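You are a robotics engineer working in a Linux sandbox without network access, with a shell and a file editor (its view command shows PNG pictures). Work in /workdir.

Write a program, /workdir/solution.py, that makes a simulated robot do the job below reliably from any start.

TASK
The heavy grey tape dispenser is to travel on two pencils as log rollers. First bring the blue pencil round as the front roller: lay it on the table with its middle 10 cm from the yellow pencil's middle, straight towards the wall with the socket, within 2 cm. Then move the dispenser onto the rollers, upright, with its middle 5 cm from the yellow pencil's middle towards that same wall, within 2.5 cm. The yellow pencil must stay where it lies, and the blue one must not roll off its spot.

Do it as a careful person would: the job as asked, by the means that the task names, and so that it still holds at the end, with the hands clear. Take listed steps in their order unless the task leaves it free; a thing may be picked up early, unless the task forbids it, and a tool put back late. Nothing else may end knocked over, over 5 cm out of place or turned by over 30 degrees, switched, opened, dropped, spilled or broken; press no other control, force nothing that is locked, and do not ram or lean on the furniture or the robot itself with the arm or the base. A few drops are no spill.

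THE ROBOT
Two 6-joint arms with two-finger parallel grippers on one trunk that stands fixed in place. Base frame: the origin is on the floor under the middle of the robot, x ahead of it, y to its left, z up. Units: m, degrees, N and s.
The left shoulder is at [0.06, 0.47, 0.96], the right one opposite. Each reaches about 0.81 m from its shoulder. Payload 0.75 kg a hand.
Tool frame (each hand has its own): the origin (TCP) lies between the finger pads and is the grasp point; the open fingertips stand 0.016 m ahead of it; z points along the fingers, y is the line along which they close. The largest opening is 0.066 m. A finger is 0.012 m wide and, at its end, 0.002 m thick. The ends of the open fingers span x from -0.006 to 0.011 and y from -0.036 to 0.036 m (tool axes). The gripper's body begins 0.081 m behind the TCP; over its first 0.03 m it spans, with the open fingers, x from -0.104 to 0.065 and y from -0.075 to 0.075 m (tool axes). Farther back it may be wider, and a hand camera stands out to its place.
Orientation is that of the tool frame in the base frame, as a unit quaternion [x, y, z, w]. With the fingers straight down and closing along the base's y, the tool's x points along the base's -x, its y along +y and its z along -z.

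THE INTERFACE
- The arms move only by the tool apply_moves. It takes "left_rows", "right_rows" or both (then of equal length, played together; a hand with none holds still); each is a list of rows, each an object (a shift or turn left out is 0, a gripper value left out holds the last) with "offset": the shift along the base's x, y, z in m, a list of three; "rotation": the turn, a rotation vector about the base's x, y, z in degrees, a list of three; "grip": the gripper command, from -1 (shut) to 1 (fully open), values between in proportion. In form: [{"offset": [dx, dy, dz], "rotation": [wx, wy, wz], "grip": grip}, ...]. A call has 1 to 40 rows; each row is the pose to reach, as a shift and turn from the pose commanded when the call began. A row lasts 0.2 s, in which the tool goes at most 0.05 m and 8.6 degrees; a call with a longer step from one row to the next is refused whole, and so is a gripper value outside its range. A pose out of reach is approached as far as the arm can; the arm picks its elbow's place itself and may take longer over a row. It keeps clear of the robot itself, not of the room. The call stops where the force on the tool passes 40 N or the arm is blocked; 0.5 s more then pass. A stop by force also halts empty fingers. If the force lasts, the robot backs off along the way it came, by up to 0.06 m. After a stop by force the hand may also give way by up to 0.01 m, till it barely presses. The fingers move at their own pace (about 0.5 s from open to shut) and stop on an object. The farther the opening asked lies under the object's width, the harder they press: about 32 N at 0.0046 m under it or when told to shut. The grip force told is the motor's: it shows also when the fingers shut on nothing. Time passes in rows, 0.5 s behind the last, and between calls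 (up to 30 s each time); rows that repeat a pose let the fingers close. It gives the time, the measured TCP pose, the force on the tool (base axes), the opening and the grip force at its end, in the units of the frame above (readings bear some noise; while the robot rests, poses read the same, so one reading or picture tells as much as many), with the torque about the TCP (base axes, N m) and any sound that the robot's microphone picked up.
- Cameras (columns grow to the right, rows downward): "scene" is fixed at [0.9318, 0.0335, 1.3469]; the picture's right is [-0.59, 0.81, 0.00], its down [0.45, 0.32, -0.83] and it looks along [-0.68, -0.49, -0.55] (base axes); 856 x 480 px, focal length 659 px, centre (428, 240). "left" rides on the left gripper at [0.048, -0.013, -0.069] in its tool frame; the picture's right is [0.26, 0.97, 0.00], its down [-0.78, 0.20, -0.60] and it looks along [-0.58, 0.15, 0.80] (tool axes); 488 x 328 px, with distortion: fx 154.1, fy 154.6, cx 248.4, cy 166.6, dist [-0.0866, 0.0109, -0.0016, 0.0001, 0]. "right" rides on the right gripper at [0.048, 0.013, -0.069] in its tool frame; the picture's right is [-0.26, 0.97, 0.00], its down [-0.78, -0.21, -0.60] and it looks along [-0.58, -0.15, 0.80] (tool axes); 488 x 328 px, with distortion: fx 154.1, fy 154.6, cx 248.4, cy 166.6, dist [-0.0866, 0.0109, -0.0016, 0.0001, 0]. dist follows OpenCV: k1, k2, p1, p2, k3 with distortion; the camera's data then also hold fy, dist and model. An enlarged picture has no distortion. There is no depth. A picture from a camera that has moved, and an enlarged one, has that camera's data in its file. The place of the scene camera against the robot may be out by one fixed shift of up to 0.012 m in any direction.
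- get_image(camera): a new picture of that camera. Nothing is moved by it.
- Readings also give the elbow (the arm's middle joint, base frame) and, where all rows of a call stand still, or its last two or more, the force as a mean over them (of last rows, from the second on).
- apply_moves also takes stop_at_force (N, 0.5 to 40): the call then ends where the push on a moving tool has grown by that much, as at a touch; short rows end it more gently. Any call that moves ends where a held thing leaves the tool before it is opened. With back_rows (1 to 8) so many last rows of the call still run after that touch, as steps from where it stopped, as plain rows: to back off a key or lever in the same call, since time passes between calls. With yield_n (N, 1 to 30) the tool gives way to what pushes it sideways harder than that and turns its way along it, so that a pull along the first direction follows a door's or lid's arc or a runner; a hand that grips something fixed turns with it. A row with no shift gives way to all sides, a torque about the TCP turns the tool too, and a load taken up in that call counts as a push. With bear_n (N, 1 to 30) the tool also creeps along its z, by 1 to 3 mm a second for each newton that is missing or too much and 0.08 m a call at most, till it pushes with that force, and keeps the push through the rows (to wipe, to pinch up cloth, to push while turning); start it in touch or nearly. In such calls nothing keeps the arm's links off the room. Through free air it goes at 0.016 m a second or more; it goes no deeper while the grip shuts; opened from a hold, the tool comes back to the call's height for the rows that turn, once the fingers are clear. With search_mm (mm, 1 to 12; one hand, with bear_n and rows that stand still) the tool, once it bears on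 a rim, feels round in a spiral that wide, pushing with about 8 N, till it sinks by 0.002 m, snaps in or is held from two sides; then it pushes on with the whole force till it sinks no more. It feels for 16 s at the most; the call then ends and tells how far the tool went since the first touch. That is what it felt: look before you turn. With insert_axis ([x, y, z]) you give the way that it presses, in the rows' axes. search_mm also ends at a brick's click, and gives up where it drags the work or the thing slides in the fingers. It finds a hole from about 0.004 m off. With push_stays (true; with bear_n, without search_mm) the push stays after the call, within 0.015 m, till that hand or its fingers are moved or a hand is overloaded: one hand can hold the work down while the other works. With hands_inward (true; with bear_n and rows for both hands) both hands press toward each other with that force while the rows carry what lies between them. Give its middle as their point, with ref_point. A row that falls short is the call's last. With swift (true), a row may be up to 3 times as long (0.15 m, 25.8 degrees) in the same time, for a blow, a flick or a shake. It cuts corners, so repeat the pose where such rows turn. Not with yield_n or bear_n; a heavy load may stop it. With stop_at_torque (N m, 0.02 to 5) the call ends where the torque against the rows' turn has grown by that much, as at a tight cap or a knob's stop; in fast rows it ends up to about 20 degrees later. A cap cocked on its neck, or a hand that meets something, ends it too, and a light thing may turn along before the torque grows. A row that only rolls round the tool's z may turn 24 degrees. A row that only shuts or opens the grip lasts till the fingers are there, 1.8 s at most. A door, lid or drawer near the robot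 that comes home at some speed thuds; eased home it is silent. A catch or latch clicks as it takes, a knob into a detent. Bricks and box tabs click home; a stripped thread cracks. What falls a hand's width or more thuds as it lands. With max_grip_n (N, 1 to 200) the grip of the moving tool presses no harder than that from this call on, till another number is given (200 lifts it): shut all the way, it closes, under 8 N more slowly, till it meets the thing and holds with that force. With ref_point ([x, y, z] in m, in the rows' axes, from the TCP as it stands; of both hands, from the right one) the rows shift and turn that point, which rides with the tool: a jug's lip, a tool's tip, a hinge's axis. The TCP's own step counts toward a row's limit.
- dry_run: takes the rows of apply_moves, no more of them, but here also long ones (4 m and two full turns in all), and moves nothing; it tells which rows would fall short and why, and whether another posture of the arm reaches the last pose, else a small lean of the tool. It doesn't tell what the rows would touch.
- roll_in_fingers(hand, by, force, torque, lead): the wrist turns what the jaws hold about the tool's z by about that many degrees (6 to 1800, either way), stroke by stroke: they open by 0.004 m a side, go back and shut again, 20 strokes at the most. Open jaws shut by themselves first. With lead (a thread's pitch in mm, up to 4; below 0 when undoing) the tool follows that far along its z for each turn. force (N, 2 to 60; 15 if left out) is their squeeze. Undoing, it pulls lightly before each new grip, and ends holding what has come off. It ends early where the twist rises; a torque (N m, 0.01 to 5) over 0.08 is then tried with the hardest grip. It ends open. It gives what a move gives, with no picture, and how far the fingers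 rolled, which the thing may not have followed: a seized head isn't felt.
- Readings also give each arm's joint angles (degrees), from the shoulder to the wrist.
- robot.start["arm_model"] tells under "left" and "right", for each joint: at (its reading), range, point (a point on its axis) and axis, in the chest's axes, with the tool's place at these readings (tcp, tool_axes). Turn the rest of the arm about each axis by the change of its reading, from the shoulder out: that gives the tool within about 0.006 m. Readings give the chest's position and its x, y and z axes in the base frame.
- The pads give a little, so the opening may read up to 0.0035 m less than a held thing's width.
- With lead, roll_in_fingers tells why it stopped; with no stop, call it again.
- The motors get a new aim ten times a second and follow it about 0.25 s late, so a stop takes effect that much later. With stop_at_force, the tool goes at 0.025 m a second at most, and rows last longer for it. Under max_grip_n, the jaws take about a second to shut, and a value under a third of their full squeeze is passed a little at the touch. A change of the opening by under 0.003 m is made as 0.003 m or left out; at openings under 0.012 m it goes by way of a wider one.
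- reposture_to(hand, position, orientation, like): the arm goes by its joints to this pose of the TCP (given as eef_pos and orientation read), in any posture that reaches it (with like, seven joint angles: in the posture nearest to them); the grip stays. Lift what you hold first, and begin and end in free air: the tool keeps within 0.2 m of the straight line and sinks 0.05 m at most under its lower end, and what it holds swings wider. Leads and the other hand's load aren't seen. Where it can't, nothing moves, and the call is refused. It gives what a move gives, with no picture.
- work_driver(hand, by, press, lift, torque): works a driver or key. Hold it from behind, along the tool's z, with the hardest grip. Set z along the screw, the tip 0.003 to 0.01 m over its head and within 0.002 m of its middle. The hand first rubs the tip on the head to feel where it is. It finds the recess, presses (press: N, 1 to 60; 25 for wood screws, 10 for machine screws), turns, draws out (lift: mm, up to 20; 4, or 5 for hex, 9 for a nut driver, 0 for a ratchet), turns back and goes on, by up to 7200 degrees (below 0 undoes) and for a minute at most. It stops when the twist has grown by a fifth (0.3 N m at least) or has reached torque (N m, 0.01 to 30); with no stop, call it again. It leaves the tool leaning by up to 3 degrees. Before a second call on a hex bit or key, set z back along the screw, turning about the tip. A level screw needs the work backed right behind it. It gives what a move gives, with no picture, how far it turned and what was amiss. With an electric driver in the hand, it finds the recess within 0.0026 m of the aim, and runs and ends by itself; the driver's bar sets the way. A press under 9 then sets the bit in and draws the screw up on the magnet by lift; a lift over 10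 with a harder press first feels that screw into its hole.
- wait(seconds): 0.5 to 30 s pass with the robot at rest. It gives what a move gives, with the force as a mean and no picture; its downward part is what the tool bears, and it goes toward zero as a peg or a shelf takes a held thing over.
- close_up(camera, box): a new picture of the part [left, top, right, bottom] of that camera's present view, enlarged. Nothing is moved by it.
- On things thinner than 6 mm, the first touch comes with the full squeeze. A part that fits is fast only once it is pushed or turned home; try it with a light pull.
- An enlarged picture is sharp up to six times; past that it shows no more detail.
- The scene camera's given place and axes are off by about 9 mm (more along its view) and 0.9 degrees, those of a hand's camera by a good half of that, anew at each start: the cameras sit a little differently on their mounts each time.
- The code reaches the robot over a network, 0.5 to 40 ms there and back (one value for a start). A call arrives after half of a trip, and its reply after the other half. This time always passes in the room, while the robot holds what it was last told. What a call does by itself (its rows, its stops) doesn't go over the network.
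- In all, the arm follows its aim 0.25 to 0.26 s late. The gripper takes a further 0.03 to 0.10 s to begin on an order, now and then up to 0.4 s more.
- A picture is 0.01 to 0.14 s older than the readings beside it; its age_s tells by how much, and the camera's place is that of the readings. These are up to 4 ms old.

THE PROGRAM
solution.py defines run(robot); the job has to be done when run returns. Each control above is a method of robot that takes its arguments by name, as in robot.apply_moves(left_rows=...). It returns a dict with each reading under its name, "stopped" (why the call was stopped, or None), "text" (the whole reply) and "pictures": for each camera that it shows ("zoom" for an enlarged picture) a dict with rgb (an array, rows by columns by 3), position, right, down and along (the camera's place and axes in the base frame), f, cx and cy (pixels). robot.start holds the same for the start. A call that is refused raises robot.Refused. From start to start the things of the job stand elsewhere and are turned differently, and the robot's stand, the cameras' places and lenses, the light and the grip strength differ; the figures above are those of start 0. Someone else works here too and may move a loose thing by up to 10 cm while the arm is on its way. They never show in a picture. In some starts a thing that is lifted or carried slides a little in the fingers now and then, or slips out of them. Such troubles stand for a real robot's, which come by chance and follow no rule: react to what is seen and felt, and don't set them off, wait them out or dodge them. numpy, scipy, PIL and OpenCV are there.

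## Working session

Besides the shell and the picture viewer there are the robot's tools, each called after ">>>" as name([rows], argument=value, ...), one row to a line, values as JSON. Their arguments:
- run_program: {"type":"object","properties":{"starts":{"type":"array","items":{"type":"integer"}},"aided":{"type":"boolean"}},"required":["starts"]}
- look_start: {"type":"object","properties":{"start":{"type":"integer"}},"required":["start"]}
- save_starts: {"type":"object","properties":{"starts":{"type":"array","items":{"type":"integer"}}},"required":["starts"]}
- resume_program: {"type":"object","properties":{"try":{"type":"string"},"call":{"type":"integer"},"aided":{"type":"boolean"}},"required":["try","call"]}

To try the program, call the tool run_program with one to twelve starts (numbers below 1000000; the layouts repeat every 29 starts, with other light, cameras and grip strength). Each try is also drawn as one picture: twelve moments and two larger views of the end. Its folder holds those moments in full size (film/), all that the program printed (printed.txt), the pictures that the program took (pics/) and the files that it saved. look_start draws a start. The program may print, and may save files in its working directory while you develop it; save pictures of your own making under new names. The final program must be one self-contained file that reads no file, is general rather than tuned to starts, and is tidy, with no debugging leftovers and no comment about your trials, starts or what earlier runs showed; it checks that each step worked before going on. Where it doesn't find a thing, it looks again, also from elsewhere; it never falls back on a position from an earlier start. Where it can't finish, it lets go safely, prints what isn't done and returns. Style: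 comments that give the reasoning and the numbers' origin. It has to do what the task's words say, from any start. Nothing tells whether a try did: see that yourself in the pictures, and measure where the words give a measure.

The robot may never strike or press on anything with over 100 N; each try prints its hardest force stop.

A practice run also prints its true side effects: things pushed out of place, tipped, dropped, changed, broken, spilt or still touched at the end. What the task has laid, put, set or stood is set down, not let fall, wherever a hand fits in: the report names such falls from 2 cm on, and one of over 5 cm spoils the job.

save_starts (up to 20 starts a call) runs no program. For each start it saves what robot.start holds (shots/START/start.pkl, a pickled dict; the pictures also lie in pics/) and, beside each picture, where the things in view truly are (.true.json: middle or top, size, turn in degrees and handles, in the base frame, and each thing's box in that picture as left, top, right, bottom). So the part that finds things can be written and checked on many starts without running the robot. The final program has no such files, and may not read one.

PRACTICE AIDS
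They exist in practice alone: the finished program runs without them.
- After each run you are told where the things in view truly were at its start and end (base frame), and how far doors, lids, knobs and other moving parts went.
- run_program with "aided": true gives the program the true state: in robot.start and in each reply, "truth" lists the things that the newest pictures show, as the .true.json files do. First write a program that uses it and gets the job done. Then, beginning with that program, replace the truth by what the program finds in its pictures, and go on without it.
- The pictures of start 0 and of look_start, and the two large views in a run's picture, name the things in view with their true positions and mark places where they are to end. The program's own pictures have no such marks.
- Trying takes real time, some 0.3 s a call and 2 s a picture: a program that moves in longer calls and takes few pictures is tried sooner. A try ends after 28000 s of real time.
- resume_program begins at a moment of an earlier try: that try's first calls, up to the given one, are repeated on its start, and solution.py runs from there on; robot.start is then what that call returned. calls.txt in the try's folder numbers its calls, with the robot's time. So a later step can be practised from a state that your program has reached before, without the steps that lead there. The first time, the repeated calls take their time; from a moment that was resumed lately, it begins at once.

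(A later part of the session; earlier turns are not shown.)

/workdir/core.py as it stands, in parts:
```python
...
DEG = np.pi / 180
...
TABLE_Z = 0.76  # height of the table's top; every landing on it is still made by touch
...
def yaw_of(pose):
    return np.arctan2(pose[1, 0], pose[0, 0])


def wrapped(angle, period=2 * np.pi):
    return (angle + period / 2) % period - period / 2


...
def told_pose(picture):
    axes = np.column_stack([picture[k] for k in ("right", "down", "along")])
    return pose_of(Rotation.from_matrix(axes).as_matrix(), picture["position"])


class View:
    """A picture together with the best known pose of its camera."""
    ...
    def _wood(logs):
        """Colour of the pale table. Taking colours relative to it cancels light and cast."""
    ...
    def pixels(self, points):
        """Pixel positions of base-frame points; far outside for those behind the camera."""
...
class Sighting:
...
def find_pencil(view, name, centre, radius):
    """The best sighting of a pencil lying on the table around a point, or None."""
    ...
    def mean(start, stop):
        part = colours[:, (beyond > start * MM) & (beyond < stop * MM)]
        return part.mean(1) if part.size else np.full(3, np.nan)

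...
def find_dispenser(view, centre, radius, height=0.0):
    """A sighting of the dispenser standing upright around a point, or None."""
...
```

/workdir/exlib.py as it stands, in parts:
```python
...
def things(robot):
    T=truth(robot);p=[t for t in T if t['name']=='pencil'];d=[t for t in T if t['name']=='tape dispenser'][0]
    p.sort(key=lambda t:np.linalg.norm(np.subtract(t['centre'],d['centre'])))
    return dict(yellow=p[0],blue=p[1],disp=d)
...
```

```bash
cd /workdir && grep -n "plan\|STATE\|SETB\|touch" runs/019_start174/dev.txt; grep "^see" runs/019_start174/dev.txt | cut -c1-150 | head -130
```

```text
191:STATE [  0.  206.1 239.7]
193:plan blue right 0.0
220:touch 5.3
247:touch 6.2
268:STATE [  0.    2.5 240.1]
275:plan dispenser right 28.0
328:touch -1.9
344:STATE [  0.3   2.  139.5]
353:plan dispenser right 28.0
509:touch 1.9
525:STATE [1.3 2.4 6.3]
530:STATE [1.1 3.3 7.2]
see #4 yellow scene 0.12 NONE   err 
see #5 yellow scene 0.12 NONE   err 
see #6 yellow scene 0.12 NONE   err 
see #7 yellow scene 0.12 NONE   err 
see #8 yellow scene 0.12 NONE   err 
see #9 yellow scene 0.12 NONE   err 
see #10 yellow scene 0.12 NONE   err 
see #11 yellow scene 0.12 NONE   err 
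see #12 yellow scene 0.12 NONE   err 
see #13 yellow scene 0.12 part REJECTED   err 
see #14 yellow scene 0.04 part REJECTED   err 
see #15 yellow scene 0.12 NONE   err 
see #16 yellow scene 0.12 NONE   err 
see #17 yellow scene 0.12 NONE   err 
see #18 yellow scene 0.12 part REJECTED   err 
see #19 yellow scene 0.04 part REJECTED   err 
see #20 yellow scene 0.12 NONE   err 
see #22 yellow right 0.12 NONE   err 
see #23 yellow scene 0.12 NONE   err 
see #26 yellow left 0.12 NONE   err 
see #27 yellow scene 0.12 NONE   err 
see #30 yellow right 0.12 NONE   err 
see #31 yellow scene 0.12 NONE   err 
see #33 yellow right 0.12 NONE   err 
see #34 yellow scene 0.12 NONE   err 
see #37 yellow left 0.12 NONE   err 
see #38 yellow scene 0.12 NONE   err 
see #41 yellow right 0.12 NONE   err 
see #42 yellow scene 0.12 NONE   err 
see #45 yellow left 0.12 NONE   err 
see #46 yellow scene 0.12 NONE   err 
see #49 yellow right 0.12 NONE   err 
see #50 yellow scene 0.12 NONE   err 
see #53 yellow left 0.12 NONE   err 
see #54 yellow scene 0.12 NONE   err 
see #57 yellow right 0.12 NONE   err 
see #58 yellow scene 0.12 NONE   err 
see #61 yellow left 0.12 NONE   err 
see #62 yellow scene 0.12 NONE   err 
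see #65 yellow right 0.12 NONE   err 
see #66 yellow scene 0.12 NONE   err 
see #69 yellow left 0.12 NONE   err 
see #70 yellow scene 0.12 NONE   err 
see #73 yellow right 0.12 whole [ 505.8 -581.5 -132.9   -0.    -0.     0. ] [0.8 0.7 4. ] err [-1.2, -6.5, 2.1]
see #74 blue scene 0.12 NONE   err 
see #75 blue scene 0.12 part REJECTED  [0.8 0.7 4. ] err 
see #76 blue scene 0.04 part REJECTED  [0.8 0.7 4. ] err 
see #77 blue scene 0.12 NONE   err 
see #78 blue scene 0.12 NONE   err 
see #79 blue scene 0.12 NONE   err 
see #80 blue scene 0.12 part REJECTED  [0.8 0.7 4. ] err 
see #81 blue scene 0.04 part REJECTED  [0.8 0.7 4. ] err 
see #82 blue scene 0.12 NONE   err 
see #83 blue scene 0.12 part REJECTED  [0.8 0.7 4. ] err 
see #84 blue scene 0.04 part REJECTED  [0.8 0.7 4. ] err 
see #85 blue scene 0.12 NONE   err 
see #86 blue scene 0.12 whole [ 441.8 -766.5 -134.9   -0.     0.    -0. ] [0.9 0.8 4. ] err [21.8, 9.5, 0.1]
see #87 dispenser scene 0.12 NONE   err 
see #88 dispenser scene 0.12 part REJECTED  [0.9 0.8 4. ] err 
see #89 dispenser scene 0.04 part REJECTED  [0.9 0.8 4. ] err 
see #90 dispenser scene 0.12 NONE   err 
see #91 dispenser scene 0.12 NONE   err 
see #92 dispenser scene 0.12 NONE   err 
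see #93 dispenser scene 0.12 NONE   err 
see #94 dispenser scene 0.12 NONE   err 
see #95 dispenser scene 0.12 NONE   err 
see #96 dispenser scene 0.12 part REJECTED  [0.9 0.8 4. ] err 
see #97 dispenser scene 0.04 part REJECTED  [0.9 0.8 4. ] err 
see #98 dispenser scene 0.12 NONE   err 
see #99 dispenser scene 0.12 NONE   err 
see #100 dispenser scene 0.12 NONE   err 
see #101 dispenser scene 0.12 NONE   err 
see #102 dispenser scene 0.12 NONE   err 
see #103 dispenser scene 0.12 NONE   err 
see #105 dispenser right 0.12 NONE   err 
see #106 dispenser scene 0.12 NONE   err 
see #108 dispenser right 0.12 NONE   err 
see #109 dispenser scene 0.12 part REJECTED  [0.9 0.8 4. ] err 
see #110 dispenser scene 0.04 part REJECTED  [0.9 0.8 4. ] err 
see #112 dispenser right 0.12 NONE   err 
see #113 dispenser scene 0.12 NONE   err 
see #115 dispenser right 0.12 NONE   err 
see #116 dispenser scene 0.12 NONE   err 
see #118 dispenser right 0.12 NONE   err 
see #119 dispenser scene 0.12 NONE   err 
see #121 dispenser right 0.12 NONE   err 
see #122 dispenser scene 0.12 NONE   err 
see #124 dispenser right 0.12 NONE   err 
see #125 dispenser scene 0.12 NONE   err 
see #127 dispenser right 0.12 NONE   err 
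see #128 dispenser scene 0.12 NONE   err 
see #130 dispenser right 0.12 NONE   err 
see #131 dispenser scene 0.12 part REJECTED  [0.9 0.8 4. ] err 
see #132 dispenser scene 0.04 part REJECTED  [0.9 0.8 4. ] err 
see #134 dispenser right 0.12 NONE   err 
see #135 dispenser scene 0.12 NONE   err 
see #137 dispenser right 0.12 whole [ 690.1 -434.5  -42.1   -0.     0.     0. ] [ 8.5  1.4 50. ] err [1.1, -13.5, 2.9]
see #140 yellow right 0.03 part [ 494.4 -585.1 -134.2    0.    -0.    -0. ] [1. 1. 3.] err [-12.6, -10.1, 0.8]
see #141 blue right 0.03 part [ 415.2 -783.6 -134.5   -0.     0.    -0. ] [4.8 4.8 3. ] err [-4.8, -7.6, 0.5]
see #142 dispenser right 0.03 part [ 688.2 -424.2  -43.5    0.     0.     0. ] [ 6.8  0.9 34. ] err [-0.8, -3.2, 1.5]
see #145 yellow right 0.03 whole [ 504.8 -581.5 -134.7    0.    -0.     0. ] [1.  0.7 4. ] err [-2.2, -6.5, 0.3]
see #146 blue right 0.03 whole [ 417.4 -783.5 -134.8   -0.1    0.    -0. ] [3.9 2.8 4. ] err [-2.6, -7.5, 0.2]
see #147 dispenser right 0.03 part [ 686.7 -426.4  -43.8    0.    -0.    -0. ] [ 6.   0.1 34. ] err [-2.3, -5.4, 1.2]
see #150 yellow right 0.03 whole [ 504.1 -580.4 -135.     0.    -0.     0.1] [0.5 0.1 4. ] err [-2.9, -5.4, -0.0]
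see #151 blue right 0.03 part [ 416.9 -783.3 -134.8   -0.1    0.    -0. ] [0.1 0.1 3. ] err [-3.1, -7.3, 0.2]
see #152 dispenser right 0.03 part [ 687.3 -426.4  -43.9   -0.    -0.    -0. ] [ 3.1  0.5 31. ] err [-1.7, -5.4, 1.1]
see #155 blue right 0.03 part [ 418.5 -783.4 -134.8   -0.1    0.    -0. ] [0.4 0.4 3. ] err [-1.5, -7.4, 0.2]
see #158 blue right 0.03 NONE   err 
see #159 blue right 0.12 NONE   err 
see #160 blue scene 0.03 part [ 421.7 -780.9 -134.9   -0.1    0.    -0. ] [0.4 0.2 3. ] err [1.7, -4.9, 0.1]
see #188 yellow right 0.03 NONE   err 
see #189 yellow right 0.12 part [ 508.5 -578.6 -135.1    0.1   -0.     0.1] [0.4 0.4 3. ] err [1.5, -3.6, -0.1]
see #190 blue right 0.03 whole [ 581.2 -648.6 -135.5   -1.5   -0.    -0.2] [0.4 0.3 4. ] err [2.2, -3.6, -0.5]
see #191 dispenser right 0.03 NONE   err 
see #192 dispenser right 0.12 part REJECTED  [4746.2  913.1   37. ] err 
see #193 dispenser right 0.04 part REJECTED  [66.7 50.3 45. ] err 
see #196 yellow right 0.03 whole [ 508.2 -578.6 -135.1    0.1   -0.     0.1] [0.3 0.2 4. ] err [1.2, -3.6, -0.1]
see #197 blue right 0.03 NONE   err 
see #198 blue right 0.12 NONE   err 
see #199 dispenser right 0.03 whole [ 688.7 -424.2  -44.6    0.     0.    -0. ] [ 12.3   5.2 125. ] err [-0.3, -3.2, 0.4]
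see #201 dispenser right 0.03 part [ 690.  -424.7  -44.7    0.    -0.    -0. ] [ 6.   1.7 60. ] err [1.0, -3.7, 0.3]
see #203 dispenser right 0.03 whole [ 690.2 -424.9  -44.8    0.     0.    -0. ] [ 7.   0.4 73. ] err [1.2, -3.9, 0.2]
see #205 dispenser right 0.03 whole [ 690.4 -425.   -44.8    0.    -0.     0. ] [18.   4.1 65. ] err [1.4, -4.0, 0.2]
see #232 yellow right 0.03 whole [ 507.8 -579.  -135.3    0.    -0.     0.1] [0. 0. 4.] err [0.8, -4.0, -0.3]
see #233 blue right 0.03 part [ 579.6 -651.2 -135.7   -3.1   -0.    -0.3] [0.4 0.4 3. ] err [0.6, -6.2, -0.7]
see #234 dispenser right 0.03 whole [ 601.3 -487.3  -45.3    2.6    1.2    0.2] [  7.1   0.8 115. ] err [1.3, -3.3, -0.3]
see #236 yellow right 0.03 whole [ 507.7 -578.6 -135.2    0.    -0.     0.1] [0.1 0.  4. ] err [0.7, -3.6, -0.2]
see #237 blue right 0.03 part [ 579.3 -651.6 -135.8   -3.1   -0.    -0.3] [0. 0. 3.] err [0.3, -6.6, -0.8]
see #238 dispenser right 0.03 whole [ 601.3 -487.3  -45.3    2.7    1.4    0.2] [  8.1   0.1 115. ] err [1.3, -3.3, -0.3]
see #240 dispenser right 0.03 whole [ 601.6 -487.2  -45.3    2.7    1.     0.2] [ 5.2  1.  75. ] err [1.6, -3.2, -0.3]
```

```bash
cd /workdir && ls runs/019_start174/pics | head -12; cat src/b_view.py src/c_pencil.py
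```

```text
000_left.json
000_left.png
000_right.json
000_right.png
000_scene.json
000_scene.png
004_scene.json
004_scene.png
005_zoom.json
005_zoom.png
006_zoom.json
006_zoom.png
# ---------------------------------------------------------------------------- pictures

def told_pose(picture):
    axes = np.column_stack([picture[k] for k in ("right", "down", "along")])
    return pose_of(Rotation.from_matrix(axes).as_matrix(), picture["position"])


class View:
    """A picture together with the best known pose of its camera."""

    def __init__(self, picture, pose):
        self.picture, self.pose = picture, pose
        # Log colours: their differences ignore shade, and the offset tames the grain in the dark.
        logs = np.log(picture["rgb"].astype(np.float32) + 8)
        self.logs = logs - self._wood(logs[::3, ::3].reshape(-1, 3))

    @staticmethod
    def _wood(logs):
        """Colour of the pale table. Taking colours relative to it cancels light and cast."""
        warmth = logs[:, 0] - logs[:, 2]
        warm = logs[(warmth > 0.2) & (warmth < 0.9) & (logs[:, 1] > logs[:, 2] + 0.1)]
        if len(warm) < 50:
            warm = logs
        level = np.percentile(warm[:, 1], 80)
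        # Burnt-out pixels have lost their colour, so the hue is taken from those next in line.
        warm = warm[warm[:, 0] <= max(np.log(250 + 8), np.percentile(warm[:, 0], 30))]
        hue = np.median(warm[warm[:, 1] >= np.percentile(warm[:, 1], 65)], axis=0)
        return (hue - hue[1] + level).astype(np.float32)

    def pixels(self, points):
        """Pixel positions of base-frame points; far outside for those behind the camera."""
        cam = self.picture
        local = carry(inverse(self.pose), points)
        depth = np.maximum(local[..., 2], 1e-4)
        x, y = local[..., 0] / depth, local[..., 1] / depth
        if "dist" in cam:
            k1, k2, p1, p2, k3 = cam["dist"]
            r2 = x * x + y * y
            gain = 1 + r2 * (k1 + r2 * (k2 + r2 * k3))
            x, y = (x * gain + 2 * p1 * x * y + p2 * (r2 + 2 * x * x),
                    y * gain + p1 * (r2 + 2 * y * y) + 2 * p2 * x * y)
        pixels = np.stack([cam["cx"] + cam["f"] * x, cam["cy"] + cam.get("fy", cam["f"]) * y], -1)
        return np.clip(pixels, -2e4, 2e4)

    def colours(self, points):
        """Relative log red, green and blue at a grid of points; NaN outside the picture."""
        at = (self.pixels(points) - 0.5).astype(np.float32)
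        found = cv2.remap(self.logs, at.reshape(len(at), -1, 2), None, cv2.INTER_LINEAR,
                          borderMode=cv2.BORDER_CONSTANT, borderValue=(np.nan,) * 3)
        return np.moveaxis(found.reshape(*at.shape[:-1], 3), -1, 0)

    def planes(self, points, directions):
        """Normals (camera axes) of the planes through the lens and lines of the room."""
        return unit(np.cross(points - self.pose[:3, 3], directions)) @ self.pose[:3, :3]

    def pixel_size(self, points):
        return carry(inverse(self.pose), points)[..., 2] / self.picture["f"]


def table_grid(centre, radius, step, height):
    """A square grid of points at some height over the table."""
    span = np.arange(-radius, radius, step)
    x, y = np.meshgrid(centre[0] + span, centre[1] + span)
    return np.stack([x, y, np.full_like(x, TABLE_Z + height)], -1)


def in_work_space(points):
    """Ahead of the robot's stand and within an arm's length of a shoulder (0.06, +-0.47)."""
    x, y = points[..., 0], points[..., 1]
    return (x > 0.18) & (np.hypot(x - 0.06, np.abs(y) - 0.47) < 0.85)


class Sighting:
    """What one picture tells of one thing: each model point lies in a plane through the lens."""

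    def __init__(self, pose, points, normals, sigmas, whole=True):
        self.pose, self.whole = pose, whole
        self.points, self.normals, self.sigmas = map(np.array, (points, normals, sigmas))

    def misfit(self, in_camera):
        """Distances from the planes, in sigmas, with the thing at this pose in camera axes."""
        return np.sum(carry(in_camera, self.points) * self.normals, axis=1) / self.sigmas


# ---------------------------------------------------------------------------- pencils

# A pencil is 172 mm long and 7.5 mm thick. Its own x runs from the middle to the point; the
# paint reaches from the ferrule to the sharpened cone.
PENCIL_HALF = 86 * MM
PENCIL_RADIUS = 3.7 * MM
ROLLER_HEIGHT = 2 * PENCIL_RADIUS
PAINT_FROM, PAINT_TO = -62.3 * MM, 72.6 * MM


def paint(colours, name):
    """From 0 (wood, grey or black) to 1 (this pencil's paint)."""
    red, green, blue = colours
    if name == "blue":  # grey is 0.5 bluer than the wood, the paint 1.3 and more
        amount = np.minimum((blue - red - 0.7) / 0.4, (blue - green - 0.4) / 0.25)
    else:  # the tape and the cone are up to 0.3 yellower than the wood, the paint 0.7 and more
        amount = np.minimum((green - blue - 0.25) / 0.3, (0.45 - (red - green)) / 0.2)
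    return np.nan_to_num(np.clip(amount, 0, 1) * (np.fmax(green, blue) > -1.2))


def find_pencil(view, name, centre, radius):
    """The best sighting of a pencil lying on the table around a point, or None."""
    grid = table_grid(centre, radius, 1.5 * MM, PENCIL_RADIUS)
    mask = cv2.blur(paint(view.colours(grid), name).astype(np.float32), (2, 2)) > 0.4
    count, labels, stats, _ = cv2.connectedComponentsWithStats(np.uint8(mask & in_work_space(grid)))
    best, best_score = None, 0
    for label in range(1, count):
        if stats[label, cv2.CC_STAT_AREA] < 30:  # less than 2 cm of half the pencil's width
            continue
        points = grid[labels == label]
        spread, axes = np.linalg.eigh(np.cov(points[:, :2].T))
        width, length = np.sqrt(12 * np.abs(spread))
        if width > 18 * MM or not max(2.2 * width, 20 * MM) < length < 190 * MM:
            continue
        score, sighting = trace_pencil(view, name, points.mean(0), np.r_[axes[:, 1], 0])
        if score > best_score:
            best, best_score = sighting, score
    return best


def trace_pencil(view, name, middle, along):
    """Follow a streak of paint both ways, across gaps; gives a score and the sighting."""
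    s, t = np.arange(-170, 170.1, 0.5) * MM, np.arange(-11, 11.1, 0.5) * MM
    for _ in range(3):
        across = np.cross(UP, along)
        colours = view.colours(middle + s[:, None, None] * along + t[:, None] * across)
        painted = paint(colours, name)
        on = cv2.morphologyEx((painted.sum(1) > 3).astype(np.uint8), cv2.MORPH_OPEN,
                              np.ones((21, 1))).ravel() > 0
        if on.sum() < 60:
            return 0, None
        # A facet that mirrors a lamp loses its colour, but outshines the wood on either side.
        beside = np.fmax(colours[2][:, :1], colours[2][:, -1:])
        glint = np.nan_to_num(np.clip((colours[2] - beside - 0.1) / 0.1, 0, 1))
        body = np.maximum(painted, glint)[on]
        slope, offset = np.polyfit(s[on], body @ t / body.sum(1), 1, w=body.sum(1))
        middle, along = middle + offset * across, unit(along + slope * across)

    core = colours[:, :, np.abs(t) <= 1.5 * MM].mean(2)
    widths = painted.sum(1)
    ends, kinds = [], []
    for last, way in ((np.flatnonzero(on)[0], -1), (np.flatnonzero(on)[-1], 1)):
        beyond = way * (s - s[last])
        full = np.median(widths[(beyond > -10 * MM) & (beyond < -4 * MM)])
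        near = (beyond > -4.1 * MM) & (beyond < 2.1 * MM)
        end = s[last] + way * (np.minimum(widths[near] / full, 1).sum() * 0.5 - 4.25) * MM
        ends.append(end)
        kinds.append(pencil_end(core, way * (s - end)))

    seen, length = ends[1] - ends[0], PAINT_TO - PAINT_FROM
    whole = set(kinds) == {"eraser", "point"}
    # 20 % is what a hand camera's unknown tilt and height can do to a length.
    if kinds[0] == kinds[1] or seen > 1.2 * length or seen < (0.8 if whole else 0.25) * length:
        return 0, None
    if kinds[0] == "point" or kinds[1] == "eraser":
        along, ends, kinds = -along, [-ends[1], -ends[0]], kinds[::-1]
    own = (PAINT_FROM, PAINT_TO)
    centre = np.mean([end - x for end, x, kind in zip(ends, own, kinds) if kind])
    pose = on_table(*(middle + centre * along)[:2], np.arctan2(along[1], along[0]))

    points, normals, sigmas = [], [], []
    for end, x, kind in zip(ends, own, kinds):
        spot = middle + end * along
        sigma = np.hypot(0.5 * MM, 0.5 * view.pixel_size(spot))
        on_axis = np.array([x if kind else end - centre, 0, PENCIL_RADIUS])
        points.append(on_axis)
        normals.append(view.planes(spot, along))
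        sigmas.append(sigma)
        if kind:  # the paint's end is seen on the side of the pencil that faces the lens
            sideways = unit(np.cross(view.pose[:3, 3] - spot, along))
            points.append(on_axis + 0.8 * PENCIL_RADIUS * np.cross(along, sideways) @ pose[:3, :3])
            normals.append(view.planes(spot, sideways))
            sigmas.append(sigma)
    return on.mean() + whole, Sighting(pose, points, normals, sigmas, whole)


def pencil_end(colours, beyond):
    """What follows the paint: "eraser", "point", or None where something else covers it."""
    def mean(start, stop):
        part = colours[:, (beyond > start * MM) & (beyond < stop * MM)]
        return part.mean(1) if part.size else np.full(3, np.nan)

    red, green, blue = mean(3, 8)  # 13 mm of steel ferrule or of orange cone
    far_red, far_green, _ = mean(15, 20)  # the pink eraser, or the table
    if far_red - far_green > 0.17 and red - blue < -0.1:
        return "eraser"
    if red - blue > 0.05 and red - green > 0.05 and red > -0.9 and far_red - far_green < 0.15:
        return "point"
    return None
```

```bash
cd /workdir && cat src/d_disp.py; cat src/z_dev.py
```

```text
# ---------------------------------------------------------------------------- dispenser

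# The dispenser is 150 x 58 x 72 mm; its own x runs from the cutter to the roll. Its edges are
# rounded by BEVEL, and CHEEK is the side outline (x, z) of the roundings' centres.
BEVEL = 4 * MM
DISPENSER_SIZE = np.array([150, 58, 72]) * MM
CHEEK = MM * np.array([(-70, 4), (-70, 53), (-63, 53), (-55, 39), (-48, 31), (-38, 28),
                       (-8, 32), (17, 43), (28, 47), (35, 48), (42, 45), (63, 30), (69, 22),
                       (71, 12), (71, 4)])
CHEEK_Y = 24.2 * MM
STRIP = MM * np.array([(-67, 56), (26, 72), (26, 71), (-67, 55)])  # the tape, from cutter to roll
GREY, TAPE, HUB = 1, 2, 3


def dispenser_slabs():
    """The shape as outlines (x, z), each drawn out from one y to another, with its material."""
    def disc(radius):
        angles = np.linspace(0, 2 * np.pi, 16, endpoint=False)
        return np.c_[31 + radius * np.cos(angles), 40 + radius * np.sin(angles)] * MM

    sides = unit(np.roll(CHEEK, -1, 0) - CHEEK)
    cheek = CHEEK + BEVEL * unit(sides + np.roll(sides, 1, 0)) @ [[0, 1], [-1, 0]]
    trough = MM * np.array([(-75, 0), (-75, 55), (-61, 55), (-59, 18), (74, 18), (74, 0)])
    slabs = []
    for side in (-MM, MM):
        slabs += [(cheek, 19 * side, 28 * side, GREY), (trough, 9.5 * side, 19 * side, GREY),
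                  (disc(16), 9.5 * side, 19 * side, HUB)]
    return slabs + [(outline, -9.5 * MM, 9.5 * MM, stuff)
                    for outline, stuff in ((trough, GREY), (disc(32), TAPE), (STRIP, TAPE))]


def dispenser_edges():
    """Points about 4 mm apart inside the rounded edges, and the edges' directions there."""
    lines = [(np.insert(a, 1, y), np.insert(b, 1, y))
             for y in (-CHEEK_Y, CHEEK_Y) for a, b in zip(CHEEK, np.roll(CHEEK, -1, 0))]
    lines += [(np.insert(a, 1, -CHEEK_Y), np.insert(a, 1, CHEEK_Y)) for a in CHEEK[:2]]
    points, directions = [], []
    for a, b in lines:
        count = max(1, round(np.linalg.norm(b - a) / (4 * MM)))
        points += [a + (b - a) * (k + 0.5) / count for k in range(count)]
        directions += [unit(b - a)] * count
    return np.array(points), np.array(directions)


SLABS = dispenser_slabs()
EDGE_POINTS, EDGE_DIRECTIONS = dispenser_edges()


def draw_dispenser(pose, lens, to_pixels, shape):
    """The material seen at each pixel: the slabs painted from the farthest to the nearest."""
    canvas = np.zeros(shape, np.uint8)
    lens_y = carry(inverse(pose), lens)[1]
    for outline, y0, y1, stuff in sorted(SLABS, key=lambda s: -abs((s[1] + s[2]) / 2 - lens_y)):
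        a, b = (np.round(to_pixels(carry(pose, np.insert(outline, 1, y, 1)))).astype(np.int32)
                for y in (y0, y1))
        for face in (a, b, *np.stack([a, b, np.roll(b, 1, 0), np.roll(a, 1, 0)], 1)):
            cv2.fillPoly(canvas, [face], stuff)
    return canvas


def find_dispenser(view, centre, radius, height=0.0):
    """A sighting of the dispenser standing upright around a point, or None."""
    step, level, half = 3 * MM, height + 35 * MM, 50
    grid = table_grid(centre, radius + half * step, step, level)
    red, green, blue = view.colours(grid)
    # The plastic is darker than the wood and 0.3 to 0.6 bluer, less so on its shaded flanks,
    # which the wood lights. What is much darker (the robot, the mat, deep shade) may hide it
    # or lie behind it, and counts neither way.
    bluer, lit = blue - red, green > -1.25
    grey = lit & (green < 0.1) & (bluer > np.minimum(0.24 + 0.2 * green, 0.2)) & (bluer < 0.75)
    other = lit & ~grey & ((green > -0.6) | (bluer < -0.1))
    grey, other = grey.astype(np.float32), other.astype(np.float32)
    yellowish = other * ((green - red > -0.03) & (green - blue > -0.1))
    evidence = {GREY: grey - other, TAPE: yellowish - grey, 0: other - grey,
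                HUB: np.nan_to_num(np.clip(-4 * (green + 0.7), -2, 2))}

    # The likely places are grey patches with bare wood around them.
    lens = view.pose[:3, 3]
    wood = ((np.abs(green) < 0.5) & (np.abs(bluer) < 0.25)).astype(np.float32)
    crowd = cv2.GaussianBlur(grey, (0, 0), 8) * cv2.blur(wood, (81, 81)) ** 2
    crowd *= in_work_space(grid) & (np.linalg.norm(grid[..., :2] - centre[:2], axis=2) < radius)
    guesses = []
    for _ in range(6):
        row, column = np.unravel_index(crowd.argmax(), crowd.shape)
        if crowd[row, column] < 0.02:
            break
        cv2.circle(crowd, (int(column), int(row)), 25, 0, -1)
        spot, slack = grid[row, column], 20
        size = (2 * (half + slack) + 1,) * 2
        cuts = {k: cv2.getRectSubPix(e, size, (float(column), float(row)))
                for k, e in evidence.items()}

        def to_cells(points):
            rays = points - lens
            flat = lens + rays * (spot[2] - lens[2]) / np.minimum(rays[:, 2:], -MM)
            return (flat - spot)[:, :2] / step + half

        for yaw in np.arange(0, 360, 8) * DEG:
            drawn = draw_dispenser(on_table(*spot[:2], yaw, height), lens, to_cells,
                                   (2 * half + 1,) * 2)
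            around = cv2.dilate(drawn, np.ones((7, 7))) > 0
            fit = sum(cv2.matchTemplate(cut, ((drawn == k) & around).astype(np.float32),
                                        cv2.TM_CCORR) for k, cut in cuts.items())
            _, top, _, at = cv2.minMaxLoc(fit)
            guesses.append((top / around.sum(), *(spot[:2] + (np.array(at) - slack) * step), yaw))
    if not guesses or max(guesses)[0] < 0.4:
        return None
    sighting = trace_dispenser(view, on_table(*max(guesses)[1:], height))
    if sighting: sighting.score = max(guesses)[0]  #DEV
    return sighting


def trace_dispenser(view, pose):
    """Snap the model's outline to where grey meets wood, searching ever more narrowly."""
    guess, sighting = pose, None
    slack = np.array([20 * MM, 20 * MM, 15 * MM, 4 * DEG, 4 * DEG, 10 * DEG])
    for reach in (12 * MM, 6 * MM, 3 * MM, 3 * MM):
        sighting = dispenser_outline(view, pose, reach)
        if sighting is None:
            return None
        in_camera = inverse(view.pose) @ guess
        fit = least_squares(
            lambda x: np.r_[softened(sighting.misfit(in_camera @ small_pose(x * slack))), x],
            np.zeros(6))
        pose = guess @ small_pose(fit.x * slack)
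    good = np.abs(sighting.misfit(inverse(view.pose) @ pose)) < 1
    if good.sum() < 20 or good.mean() < 0.7:
        return None
    points = sighting.points[good]
    whole = np.ptp(points[:, 0]) > 0.12 and np.ptp(points[:, 1]) > 0.04 and good.sum() > 35
    return Sighting(pose, points, sighting.normals[good], sighting.sigmas[good], whole)


def softened(misfit, knee=1.5):
    """Misfits whose squares grow only slowly past the knee, so that stray edges pull little."""
    return np.sign(misfit) * knee * np.sqrt(2 * (np.hypot(1, misfit / knee) - 1))


def dispenser_outline(view, pose, reach):
    lens = view.pose[:3, 3]
    outward = unit(np.cross(EDGE_POINTS - carry(inverse(pose), lens), EDGE_DIRECTIONS))
    outward = np.r_[outward, -outward]
    directions = np.tile(EDGE_DIRECTIONS, (2, 1))
    points = np.tile(EDGE_POINTS, (2, 1)) + BEVEL * outward

    drawn = draw_dispenser(pose, lens, view.pixels, view.logs.shape[:2])

    def stuff_at(offset):
        at = view.pixels(carry(pose, points + offset * outward)).astype(np.float32)
        return cv2.remap(drawn, at[None], None, cv2.INTER_NEAREST)[0]

    # A flank seen from within 20 degrees of straight above mirrors the wood. There the grey
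    # ends at the flank's upper edge, not at its foot.
    steep = np.abs(outward[:, 2]) < np.sin(20 * DEG)
    on_flank = (np.abs(points[:, :2]) > DISPENSER_SIZE[:2] / 2 - 1.5 * MM).any(1)
    foot = points[:, 2] < 2 * BEVEL
    keep = np.where(steep & on_flank, ~foot, stuff_at(3 * MM) == 0) & (stuff_at(-3 * MM) == GREY)
    keep &= (stuff_at(3 * MM) == 0) | (np.abs(directions[:, 2]) < 0.6)
    if keep.sum() < 20:
        return None
    points, directions, outward = points[keep], directions[keep], outward[keep]

    step, band = 0.25 * MM, 8  # the colours are compared over 2 mm on either side of an edge
    offsets = np.arange(-reach - band * step, reach + band * step, step)
    lanes = np.array([-1.5, -0.5, 0.5, 1.5])[:, None] * MM
    probes = (points[:, None, None] + offsets[:, None, None] * outward[:, None, None]
              + lanes * directions[:, None, None])
    red, green, blue = view.colours(carry(pose, probes)).mean(3)

    def bands(values):
        means = np.lib.stride_tricks.sliding_window_view(values, band, axis=1).mean(2)
        return means[:, :-band], means[:, band:]

    (inner, outer), (inner_light, outer_light) = bands(red - blue), bands(green)
    plausible = (inner < -0.12) & (outer > -0.25) & (inner_light > -1.3) & (outer_light > -1.1)
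    contrast = np.where(plausible, outer - inner, 0)
    best = contrast.argmax(1)
    found = (contrast.max(1) > 0.12) & (best > 0) & (best < contrast.shape[1] - 1)
    if found.sum() < 20:
        return None
    edges = carry(pose, points + (offsets[best + band] - step / 2)[:, None] * outward)
    # Neighbouring points share the model's errors, so each counts for little, and less still
    # in the shadow at the foot.
    sigmas = np.hypot(np.where(foot[keep], 3 * MM, 1.5 * MM), view.pixel_size(edges))
    normals = view.planes(edges, directions @ pose[:3, :3].T)
    return Sighting(pose, points[found], normals[found], sigmas[found])


def dispenser_markings(view, sunk):
    """The changes of hue across the strip of tape and the cheeks, if all lies that much lower."""
    x, y = np.meshgrid(np.arange(-70, 26, 2) * MM, np.arange(-36, 36, 0.5) * MM, indexing="ij")
    on_strip, on_cheek = np.abs(y) < 18 * MM, np.abs(y) > 20 * MM
    z = np.where(on_strip, np.interp(x, *STRIP[:2].T), np.interp(x, *CHEEK[1:-2].T))
    red, green, blue = view.colours(np.stack([x, y, z - sunk], -1))
    hue = np.where(on_strip, 2 * green - red - blue, red - blue)  # olive on grey; grey on wood
    hue = cv2.blur(np.where((on_strip | on_cheek) & (green > -1.5), hue, np.nan), (3, 1))
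    changes = np.tanh(np.nan_to_num(hue[:, 4:] - hue[:, :-4]).ravel() / 0.3)
    return changes / (np.linalg.norm(changes) + 1e-6)


def dispenser_sunk(first, now):
    """How far it has slid down between two views of the holding hand, posed in its own frame."""
    wanted = dispenser_markings(first, 0)
    depths = np.arange(0, 33, 2) * MM  # the fingers overlap its flanks by 31 mm
    return max(depths, key=lambda depth: wanted @ dispenser_markings(now, depth))


import pickle, sys
np.set_printoptions(precision=3, suppress=True, linewidth=220)
SIGHTS = []
def note(*a):
    a = [np.round(x, 3 if np.abs(x).max() < 1.2 else 1) if isinstance(x, (np.ndarray, float, tuple)) else x for x in a]
    print(*a, file=open('dev.txt', 'a'))
class watch:
    truth = []; n = 0; t = 0
    def __init__(s, robot): s.r = robot; s.start = robot.start; s.Refused = robot.Refused
    def __getattr__(s, k):
        def f(**kw):
            L = getattr(s.r, k)(**kw); watch.n += 1
            if L.get('truth'): watch.truth = L['truth']
            if k == 'apply_moves':
                d = 'left' if 'left_rows' in kw else 'right'; watch.t = L['time_s']
                note(f"  #{watch.n} t{L['time_s']}", d, len(kw[d + '_rows']), np.array(L[d + '_eef_pos']) * 1e3, 'F', L[d + '_ft_force'], 'T', L[d + '_torque'], 'w', L[d + '_gripper_width'], L[d + '_finger_force'], L['stopped'] or '', 'OUT OF REACH' if 'reach' in L['text'] else '', [l for l in L['text'].split('\n') if 'sound' in l or 'heard' in l] or '')
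                watch.hold = L[d + '_finger_force'] > 10 and L[d + '_gripper_width'] > .03
            if k == 'get_image' and getattr(watch, 'hold', 0) and L.get('truth'):
                note('     TRUE', [(t['centre'], t['yaw'], t.get('tilt'), t.get('foot_top_z')) for t in L['truth'] if t['name'] == 'tape dispenser'])
            return L
        return f
def note_sight(eyes, name, camera, view, pose, margin, g, taken):
    b = eyes.belief; p = b.place(name); err = ''
    T = [t for t in watch.truth if t['name'] == ('tape dispenser' if name == 'dispenser' else 'pencil')]
    if T and taken:
        t = min(T, key=lambda t: np.linalg.norm(p[:2, 3] - t['centre'][:2]))
        err = np.r_[(p[:2, 3] - t['centre'][:2]) / MM, wrapped(yaw_of(p) - t['yaw'] * DEG, np.pi) / DEG].round(1).tolist()
    note(f'see #{watch.n}', name, camera, margin, 'NONE' if g is None else ('whole' if g.whole else 'part') + ('' if taken else ' REJECTED'), b[name] / [MM, MM, DEG, MM, DEG, DEG] if taken else '', getattr(b, 'last', '') if g else '', 'err', err)
    SIGHTS.append(dict(n=watch.n, name=name, camera=camera, pic=view.picture, cam=view.pose, pose=pose, margin=margin, got=None if g is None else g.whole, taken=taken, truth=T, place=p))
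def finish(job):
    pickle.dump(SIGHTS, open('sights.pkl', 'wb'))
    print('calls', watch.n, 't', watch.t, 'off', [round(float(job.off(n)) / MM, 1) for n in THINGS])
```

View /workdir/runs/019_start174/pics/004_scene.png

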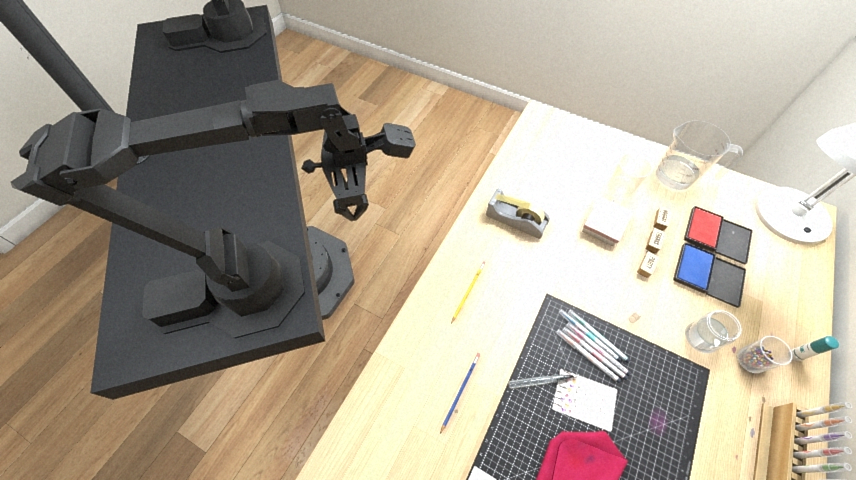

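```bash
cd /workdir && cat t_shots.py; cat > t_o.py <<'E'
import json,cv2,numpy as np,pickle
from core import *
from PIL import Image
def load(p):
    j=json.load(open(p+'.json')); j['rgb']=np.array(Image.open(p+'.png').convert('RGB')); return j
p=load('runs/019_start174/pics/004_scene'); print({k:v for k,v in p.items() if k!='rgb'})
v=View(p,told_pose(p))
logs=np.log(p['rgb'].astype(np.float32)+8)
print(np.exp(View._wood(logs[::3,::3].reshape(-1,3)))-8)
for y,x in ((300,430),(250,540),(400,400),(200,560)): print(p['rgb'][y-2:y+3,x-2:x+3].mean((0,1)))
m=np.array([.5,0,TABLE_Z])
for n in ('yellow','blue'):
    s=find_pencil(v,n,m,1.1); print(n,s and (s.pose[:3,3],s.whole))
s=find_dispenser(v,m,1.1); print(s and (s.pose[:3,3],s.whole))
S=pickle.load(open('runs/019_start174/sights.pkl','rb'))
ims=[]
for s in S:
    if s['n'] in (13,14,76,86,88,89):
        im=s['pic']['rgb']; ims.append(cv2.resize(im,(500,340)))
        logs=np.log(im.astype(np.float32)+8); print(s['n'],s['name'],im.shape,np.exp(View._wood(logs[::3,::3].reshape(-1,3)))-8)
Image.fromarray(np.vstack([np.hstack(ims[:3]),np.hstack(ims[3:])])).save('pics/o174.png')
E
python3 t_o.py
```

```text
from core import *;import pickle,os,json,time,sys
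import exlib
for s in sorted(int(x) for x in os.listdir('shots')):
    if len(sys.argv)>1 and s<int(sys.argv[1]): continue
    d=pickle.load(open(f'shots/{s}/start.pkl','rb'))
    T={}
    for c in ('scene','left','right'):
        for t in json.load(open(f'shots/{s}/pics/000_{c}.true.json'))['things']: T[(t['name'],str(t.get('centre')))]=t
    class r: start={'truth':list(T.values())}
    T=exlib.things(r)
    o=f'{s:3d}';t0=time.time()
    for c in ('scene','right','left'):
        p=d['pictures'][c];v=View(p,told_pose(p));o+=' |'
        cen,rad=(np.array([.5,0,0]),1.1) if c=='scene' else (v.pose[:3,3],.5)
        for n in ('blue','yellow','disp'):
            g=find_dispenser(v,cen,rad) if n=='disp' else find_pencil(v,n,cen,rad)
            if g is None: o+='      -     ';continue
            e=np.linalg.norm(g.pose[:2,3]-T[n]['centre'][:2])*1e3;a=wrapped(yaw_of(g.pose)-T[n]['yaw']*DEG)/DEG
            o+=' %3.0f %4.0f%s%2s'%(e,a,' ' if g.whole else 'p',int(g.score*100) if n=='disp' else '')
    print(o,'%.1f'%(time.time()-t0))
{'position': [0.3218, -0.9322, 1.6193], 'right': [0.96, -0.28, 0.0], 'down': [-0.2364, -0.8107, -0.5356], 'along': [0.15, 0.5142, -0.8445], 'f': 411.8, 'cx': 428.0, 'cy': 240.0, 'age_s': 0.031}
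[245.272 207.    158.597]
[253.84 253.92 219.28]
[254.48 254.2  254.04]
[253.28 253.12 208.  ]
[253.48 253.6  253.64]
yellow None
blue None
None
13 yellow (480, 856, 3) [216.174 183.    139.774]
14 yellow (480, 856, 3) [220.534 186.    141.309]
76 blue (480, 856, 3) [273.232 251.    203.202]
86 blue (480, 856, 3) [260.32 252.   201.04]
88 dispenser (480, 856, 3) [291.554 246.    188.022]
89 dispenser (480, 856, 3) [276.73  250.    204.676]
```

View /workdir/pics/o174.png

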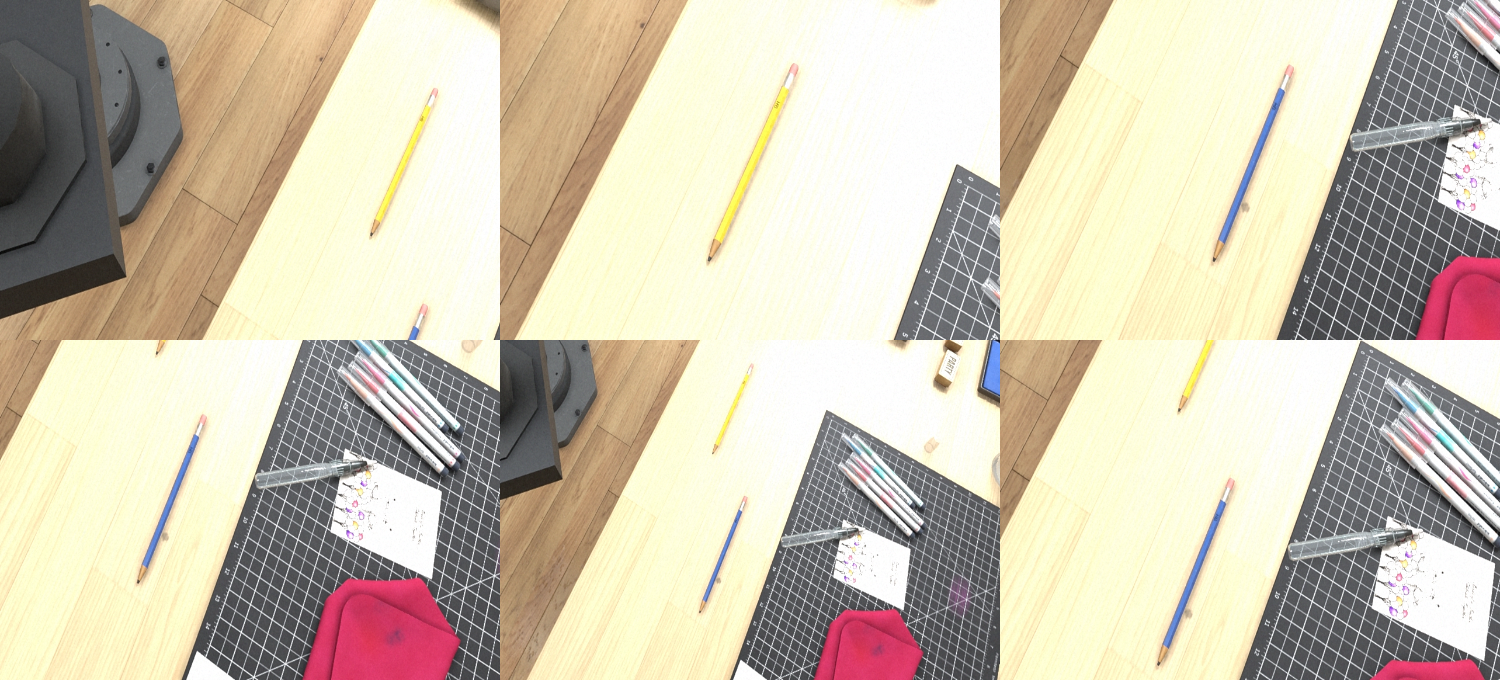

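>>> save_starts(starts=[400,401,402,403,404,405,406,407,408,409,410,411,412,413,414,415,416,417,418,419])

```text
shots/400: start.pkl, pics/000_scene.true.json, pics/000_right.true.json, pics/000_left.true.json
shots/401: start.pkl, pics/000_scene.true.json, pics/000_right.true.json, pics/000_left.true.json
shots/402: start.pkl, pics/000_scene.true.json, pics/000_right.true.json, pics/000_left.true.json
shots/403: start.pkl, pics/000_scene.true.json, pics/000_right.true.json, pics/000_left.true.json
shots/404: start.pkl, pics/000_scene.true.json, pics/000_right.true.json, pics/000_left.true.json
shots/405: start.pkl, pics/000_scene.true.json, pics/000_right.true.json, pics/000_left.true.json
shots/406: start.pkl, pics/000_scene.true.json, pics/000_right.true.json, pics/000_left.true.json
shots/407: start.pkl, pics/000_scene.true.json, pics/000_right.true.json, pics/000_left.true.json
shots/408: start.pkl, pics/000_scene.true.json, pics/000_right.true.json, pics/000_left.true.json
shots/409: start.pkl, pics/000_scene.true.json, pics/000_right.true.json, pics/000_left.true.json
shots/410: start.pkl, pics/000_scene.true.json, pics/000_right.true.json, pics/000_left.true.json
shots/411: start.pkl, pics/000_scene.true.json, pics/000_right.true.json, pics/000_left.true.json
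shots/412: start.pkl, pics/000_scene.true.json, pics/000_right.true.json, pics/000_left.true.json
shots/413: start.pkl, pics/000_scene.true.json, pics/000_right.true.json, pics/000_left.true.json
shots/414: start.pkl, pics/000_scene.true.json, pics/000_right.true.json, pics/000_left.true.json
shots/415: start.pkl, pics/000_scene.true.json, pics/000_right.true.json, pics/000_left.true.json
shots/416: start.pkl, pics/000_scene.true.json, pics/000_right.true.json, pics/000_left.true.json
shots/417: start.pkl, pics/000_scene.true.json, pics/000_right.true.json, pics/000_left.true.json
shots/418: start.pkl, pics/000_scene.true.json, pics/000_right.true.json, pics/000_left.true.json
shots/419: start.pkl, pics/000_scene.true.json, pics/000_right.true.json, pics/000_left.true.json
```

>>> save_starts(starts=[420,421,422,423,424,425,426,427,428,435,464,493,522,551,580,609,638,667,696,174])

```text
shots/420: start.pkl, pics/000_scene.true.json, pics/000_right.true.json, pics/000_left.true.json
shots/421: start.pkl, pics/000_scene.true.json, pics/000_right.true.json, pics/000_left.true.json
shots/422: start.pkl, pics/000_scene.true.json, pics/000_right.true.json, pics/000_left.true.json
shots/423: start.pkl, pics/000_scene.true.json, pics/000_right.true.json, pics/000_left.true.json
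shots/424: start.pkl, pics/000_scene.true.json, pics/000_right.true.json, pics/000_left.true.json
shots/425: start.pkl, pics/000_scene.true.json, pics/000_right.true.json, pics/000_left.true.json
shots/426: start.pkl, pics/000_scene.true.json, pics/000_right.true.json, pics/000_left.true.json
shots/427: start.pkl, pics/000_scene.true.json, pics/000_right.true.json, pics/000_left.true.json
shots/428: start.pkl, pics/000_scene.true.json, pics/000_right.true.json, pics/000_left.true.json
shots/435: start.pkl, pics/000_scene.true.json, pics/000_right.true.json, pics/000_left.true.json
shots/464: start.pkl, pics/000_scene.true.json, pics/000_right.true.json, pics/000_left.true.json
shots/493: start.pkl, pics/000_scene.true.json, pics/000_right.true.json, pics/000_left.true.json
shots/522: start.pkl, pics/000_scene.true.json, pics/000_right.true.json, pics/000_left.true.json
shots/551: start.pkl, pics/000_scene.true.json, pics/000_right.true.json, pics/000_left.true.json
shots/580: start.pkl, pics/000_scene.true.json, pics/000_right.true.json, pics/000_left.true.json
shots/609: start.pkl, pics/000_scene.true.json, pics/000_right.true.json, pics/000_left.true.json
shots/638: start.pkl, pics/000_scene.true.json, pics/000_right.true.json, pics/000_left.true.json
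shots/667: start.pkl, pics/000_scene.true.json, pics/000_right.true.json, pics/000_left.true.json
shots/696: start.pkl, pics/000_scene.true.json, pics/000_right.true.json, pics/000_left.true.json
shots/174: start.pkl, pics/000_scene.true.json, pics/000_right.true.json, pics/000_left.true.json
```

```bash
cd /workdir && cp -r src src_bak3 && cat > t_hint.py <<'E'
from core import *;import pickle,os,json,time,sys
import exlib
from multiprocessing import Pool
def one(s):
    d=pickle.load(open(f'shots/{s}/start.pkl','rb'))
    T={}
    for c in ('scene','left','right'):
        for t in json.load(open(f'shots/{s}/pics/000_{c}.true.json'))['things']: T[(t['name'],str(t.get('centre')))]=t
    class r: start={'truth':list(T.values())}
    try: T=exlib.things(r)
    except Exception as e: return f'{s} truth?'
    p=d['pictures']['scene'];v=View(p,told_pose(p))
    c=np.mean([T[n]['centre'] for n in T],0);u=v.pixels(c).astype(int)
    pat=p['rgb'][max(u[1]-60,0):u[1]+60,max(u[0]-60,0):u[0]+60]
    o=f'{s:3d} L{s%29:2d} burnt {(pat[...,0]>250).mean():.2f} {(pat[...,1]>250).mean():.2f} |'
    for n in ('blue','yellow','disp'):
        g=find_dispenser(v,np.array([.5,0,0]),1.1) if n=='disp' else find_pencil(v,n,np.array([.5,0,0]),1.1)
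        if g is None: o+='      -   ';continue
        e=np.linalg.norm(g.pose[:2,3]-T[n]['centre'][:2])*1e3;a=wrapped(yaw_of(g.pose)-T[n]['yaw']*DEG)/DEG
        o+=' %3.0f %4.0f%s'%(e,a,' ' if g.whole else 'p')
    return o
if __name__=='__main__':
    S=sorted(int(x) for x in os.listdir('shots'))
    with Pool(4) as P: R=P.map(one,S)
    for o in R:
        if '-   ' in o or 'p' in o or 'truth' in o or len(sys.argv)>1: print(o)
    print(len(R))
E
nproc; time python3 t_hint.py
```

```text
2
  0 L 0 burnt 0.00 0.00 |      -      7   -0   12    1p
  1 L 1 burnt 0.00 0.00 |  11    0    9    0       -   
  3 L 3 burnt 0.00 0.00 |   7   -2p   4   -1    3    1p
  6 L 6 burnt 0.00 0.00 |   6   -0p   7   -0    9   -0 
  7 L 7 burnt 0.00 0.00 |  18   -0p  18   -0p      -   
 10 L10 burnt 0.00 0.00 |  28    0   33    1       -   
 12 L12 burnt 0.00 0.00 |  15    0p  15    0   18    1 
 14 L14 burnt 0.02 0.00 |  18   -0p  17   -0p      -   
 16 L16 burnt 0.00 0.00 |  28   -2   35   -1   28   -1p
 17 L17 burnt 0.00 0.00 |  15    0p  15   -0   14    0 
 18 L18 burnt 0.00 0.00 |   7    0    4    0       -   
 21 L21 burnt 0.16 0.00 |  10    1p   8    1   12    2 
 22 L22 burnt 0.00 0.00 |  22    0   23    1       -   
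 24 L24 burnt 0.00 0.00 |  26    2       -         -   
 25 L25 burnt 0.00 0.00 |  20    0p  20   -1   17   -0 
 26 L26 burnt 0.00 0.00 |  12    1p      -         -   
 29 L 0 burnt 0.00 0.00 |  13   -0p  12   -0    9   -0 
 30 L 1 burnt 0.00 0.00 |  23    1   20    1   16    2p
 58 L 0 burnt 0.79 0.01 |      -      6    0p      -   
 87 L 0 burnt 0.00 0.00 |  10   -0p  11    0p  18    1 
174 L 0 burnt 0.88 0.86 |      -         -         -   
402 L25 burnt 0.00 0.00 |      -     30   -1p  23   -1p
403 L26 burnt 0.00 0.00 |   6    0p  10   -0p      -   
404 L27 burnt 0.01 0.00 |  18   -0p  16   -0       -   
406 L 0 burnt 0.00 0.00 |  10   -0   16    0       -   
407 L 1 burnt 0.00 0.00 |  11    0p  12   -0    9    1 
409 L 3 burnt 0.00 0.00 |  14    1p  11    0   15    1p
411 L 5 burnt 0.01 0.00 |  17    0p  18    0       -   
412 L 6 burnt 0.00 0.00 |  19    0p  15    0p      -   
413 L 7 burnt 0.00 0.00 |  16   -0p  15   -1   17    0 
414 L 8 burnt 0.02 0.01 |   7    0p      -         -   
415 L 9 burnt 0.00 0.00 |  17    2p  17    0p  18   -1p
416 L10 burnt 0.00 0.00 |  35   -0p  33   -1   28   -1 
418 L12 burnt 0.62 0.02 |   5   -0p   3   -0    6   -0 
419 L13 burnt 0.00 0.00 |  24   -0   21    0p      -   
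420 L14 burnt 0.00 0.00 |  19    0p  13    0   20    1 
422 L16 burnt 0.00 0.00 |      -      5   -0       -   
423 L17 burnt 0.00 0.00 |  11   -1p  14   -1p      -   
425 L19 burnt 0.00 0.00 |      -     12    1       -   
428 L22 burnt 0.03 0.00 |  31   -1   34   -1       -   
435 L 0 burnt 0.00 0.00 |      -     46    0p  28   -0 
464 L 0 burnt 0.00 0.00 |  17    0p  17    0   11    0 
522 L 0 burnt 0.00 0.00 |      -     21    0   11    1p
551 L 0 burnt 0.00 0.00 |      -      9    1   23    4p
609 L 0 burnt 0.00 0.00 |  15    1p  10    1    5    2 
638 L 0 burnt 0.00 0.00 |  22    0p  23    0   20    1p
667 L 0 burnt 0.66 0.00 |  20    1p  20    1   18    1 
696 L 0 burnt 0.00 0.00 |      -      7    1    8    4 
73
real	0m58.161s
user	1m45.990s
sys	0m7.646s
```

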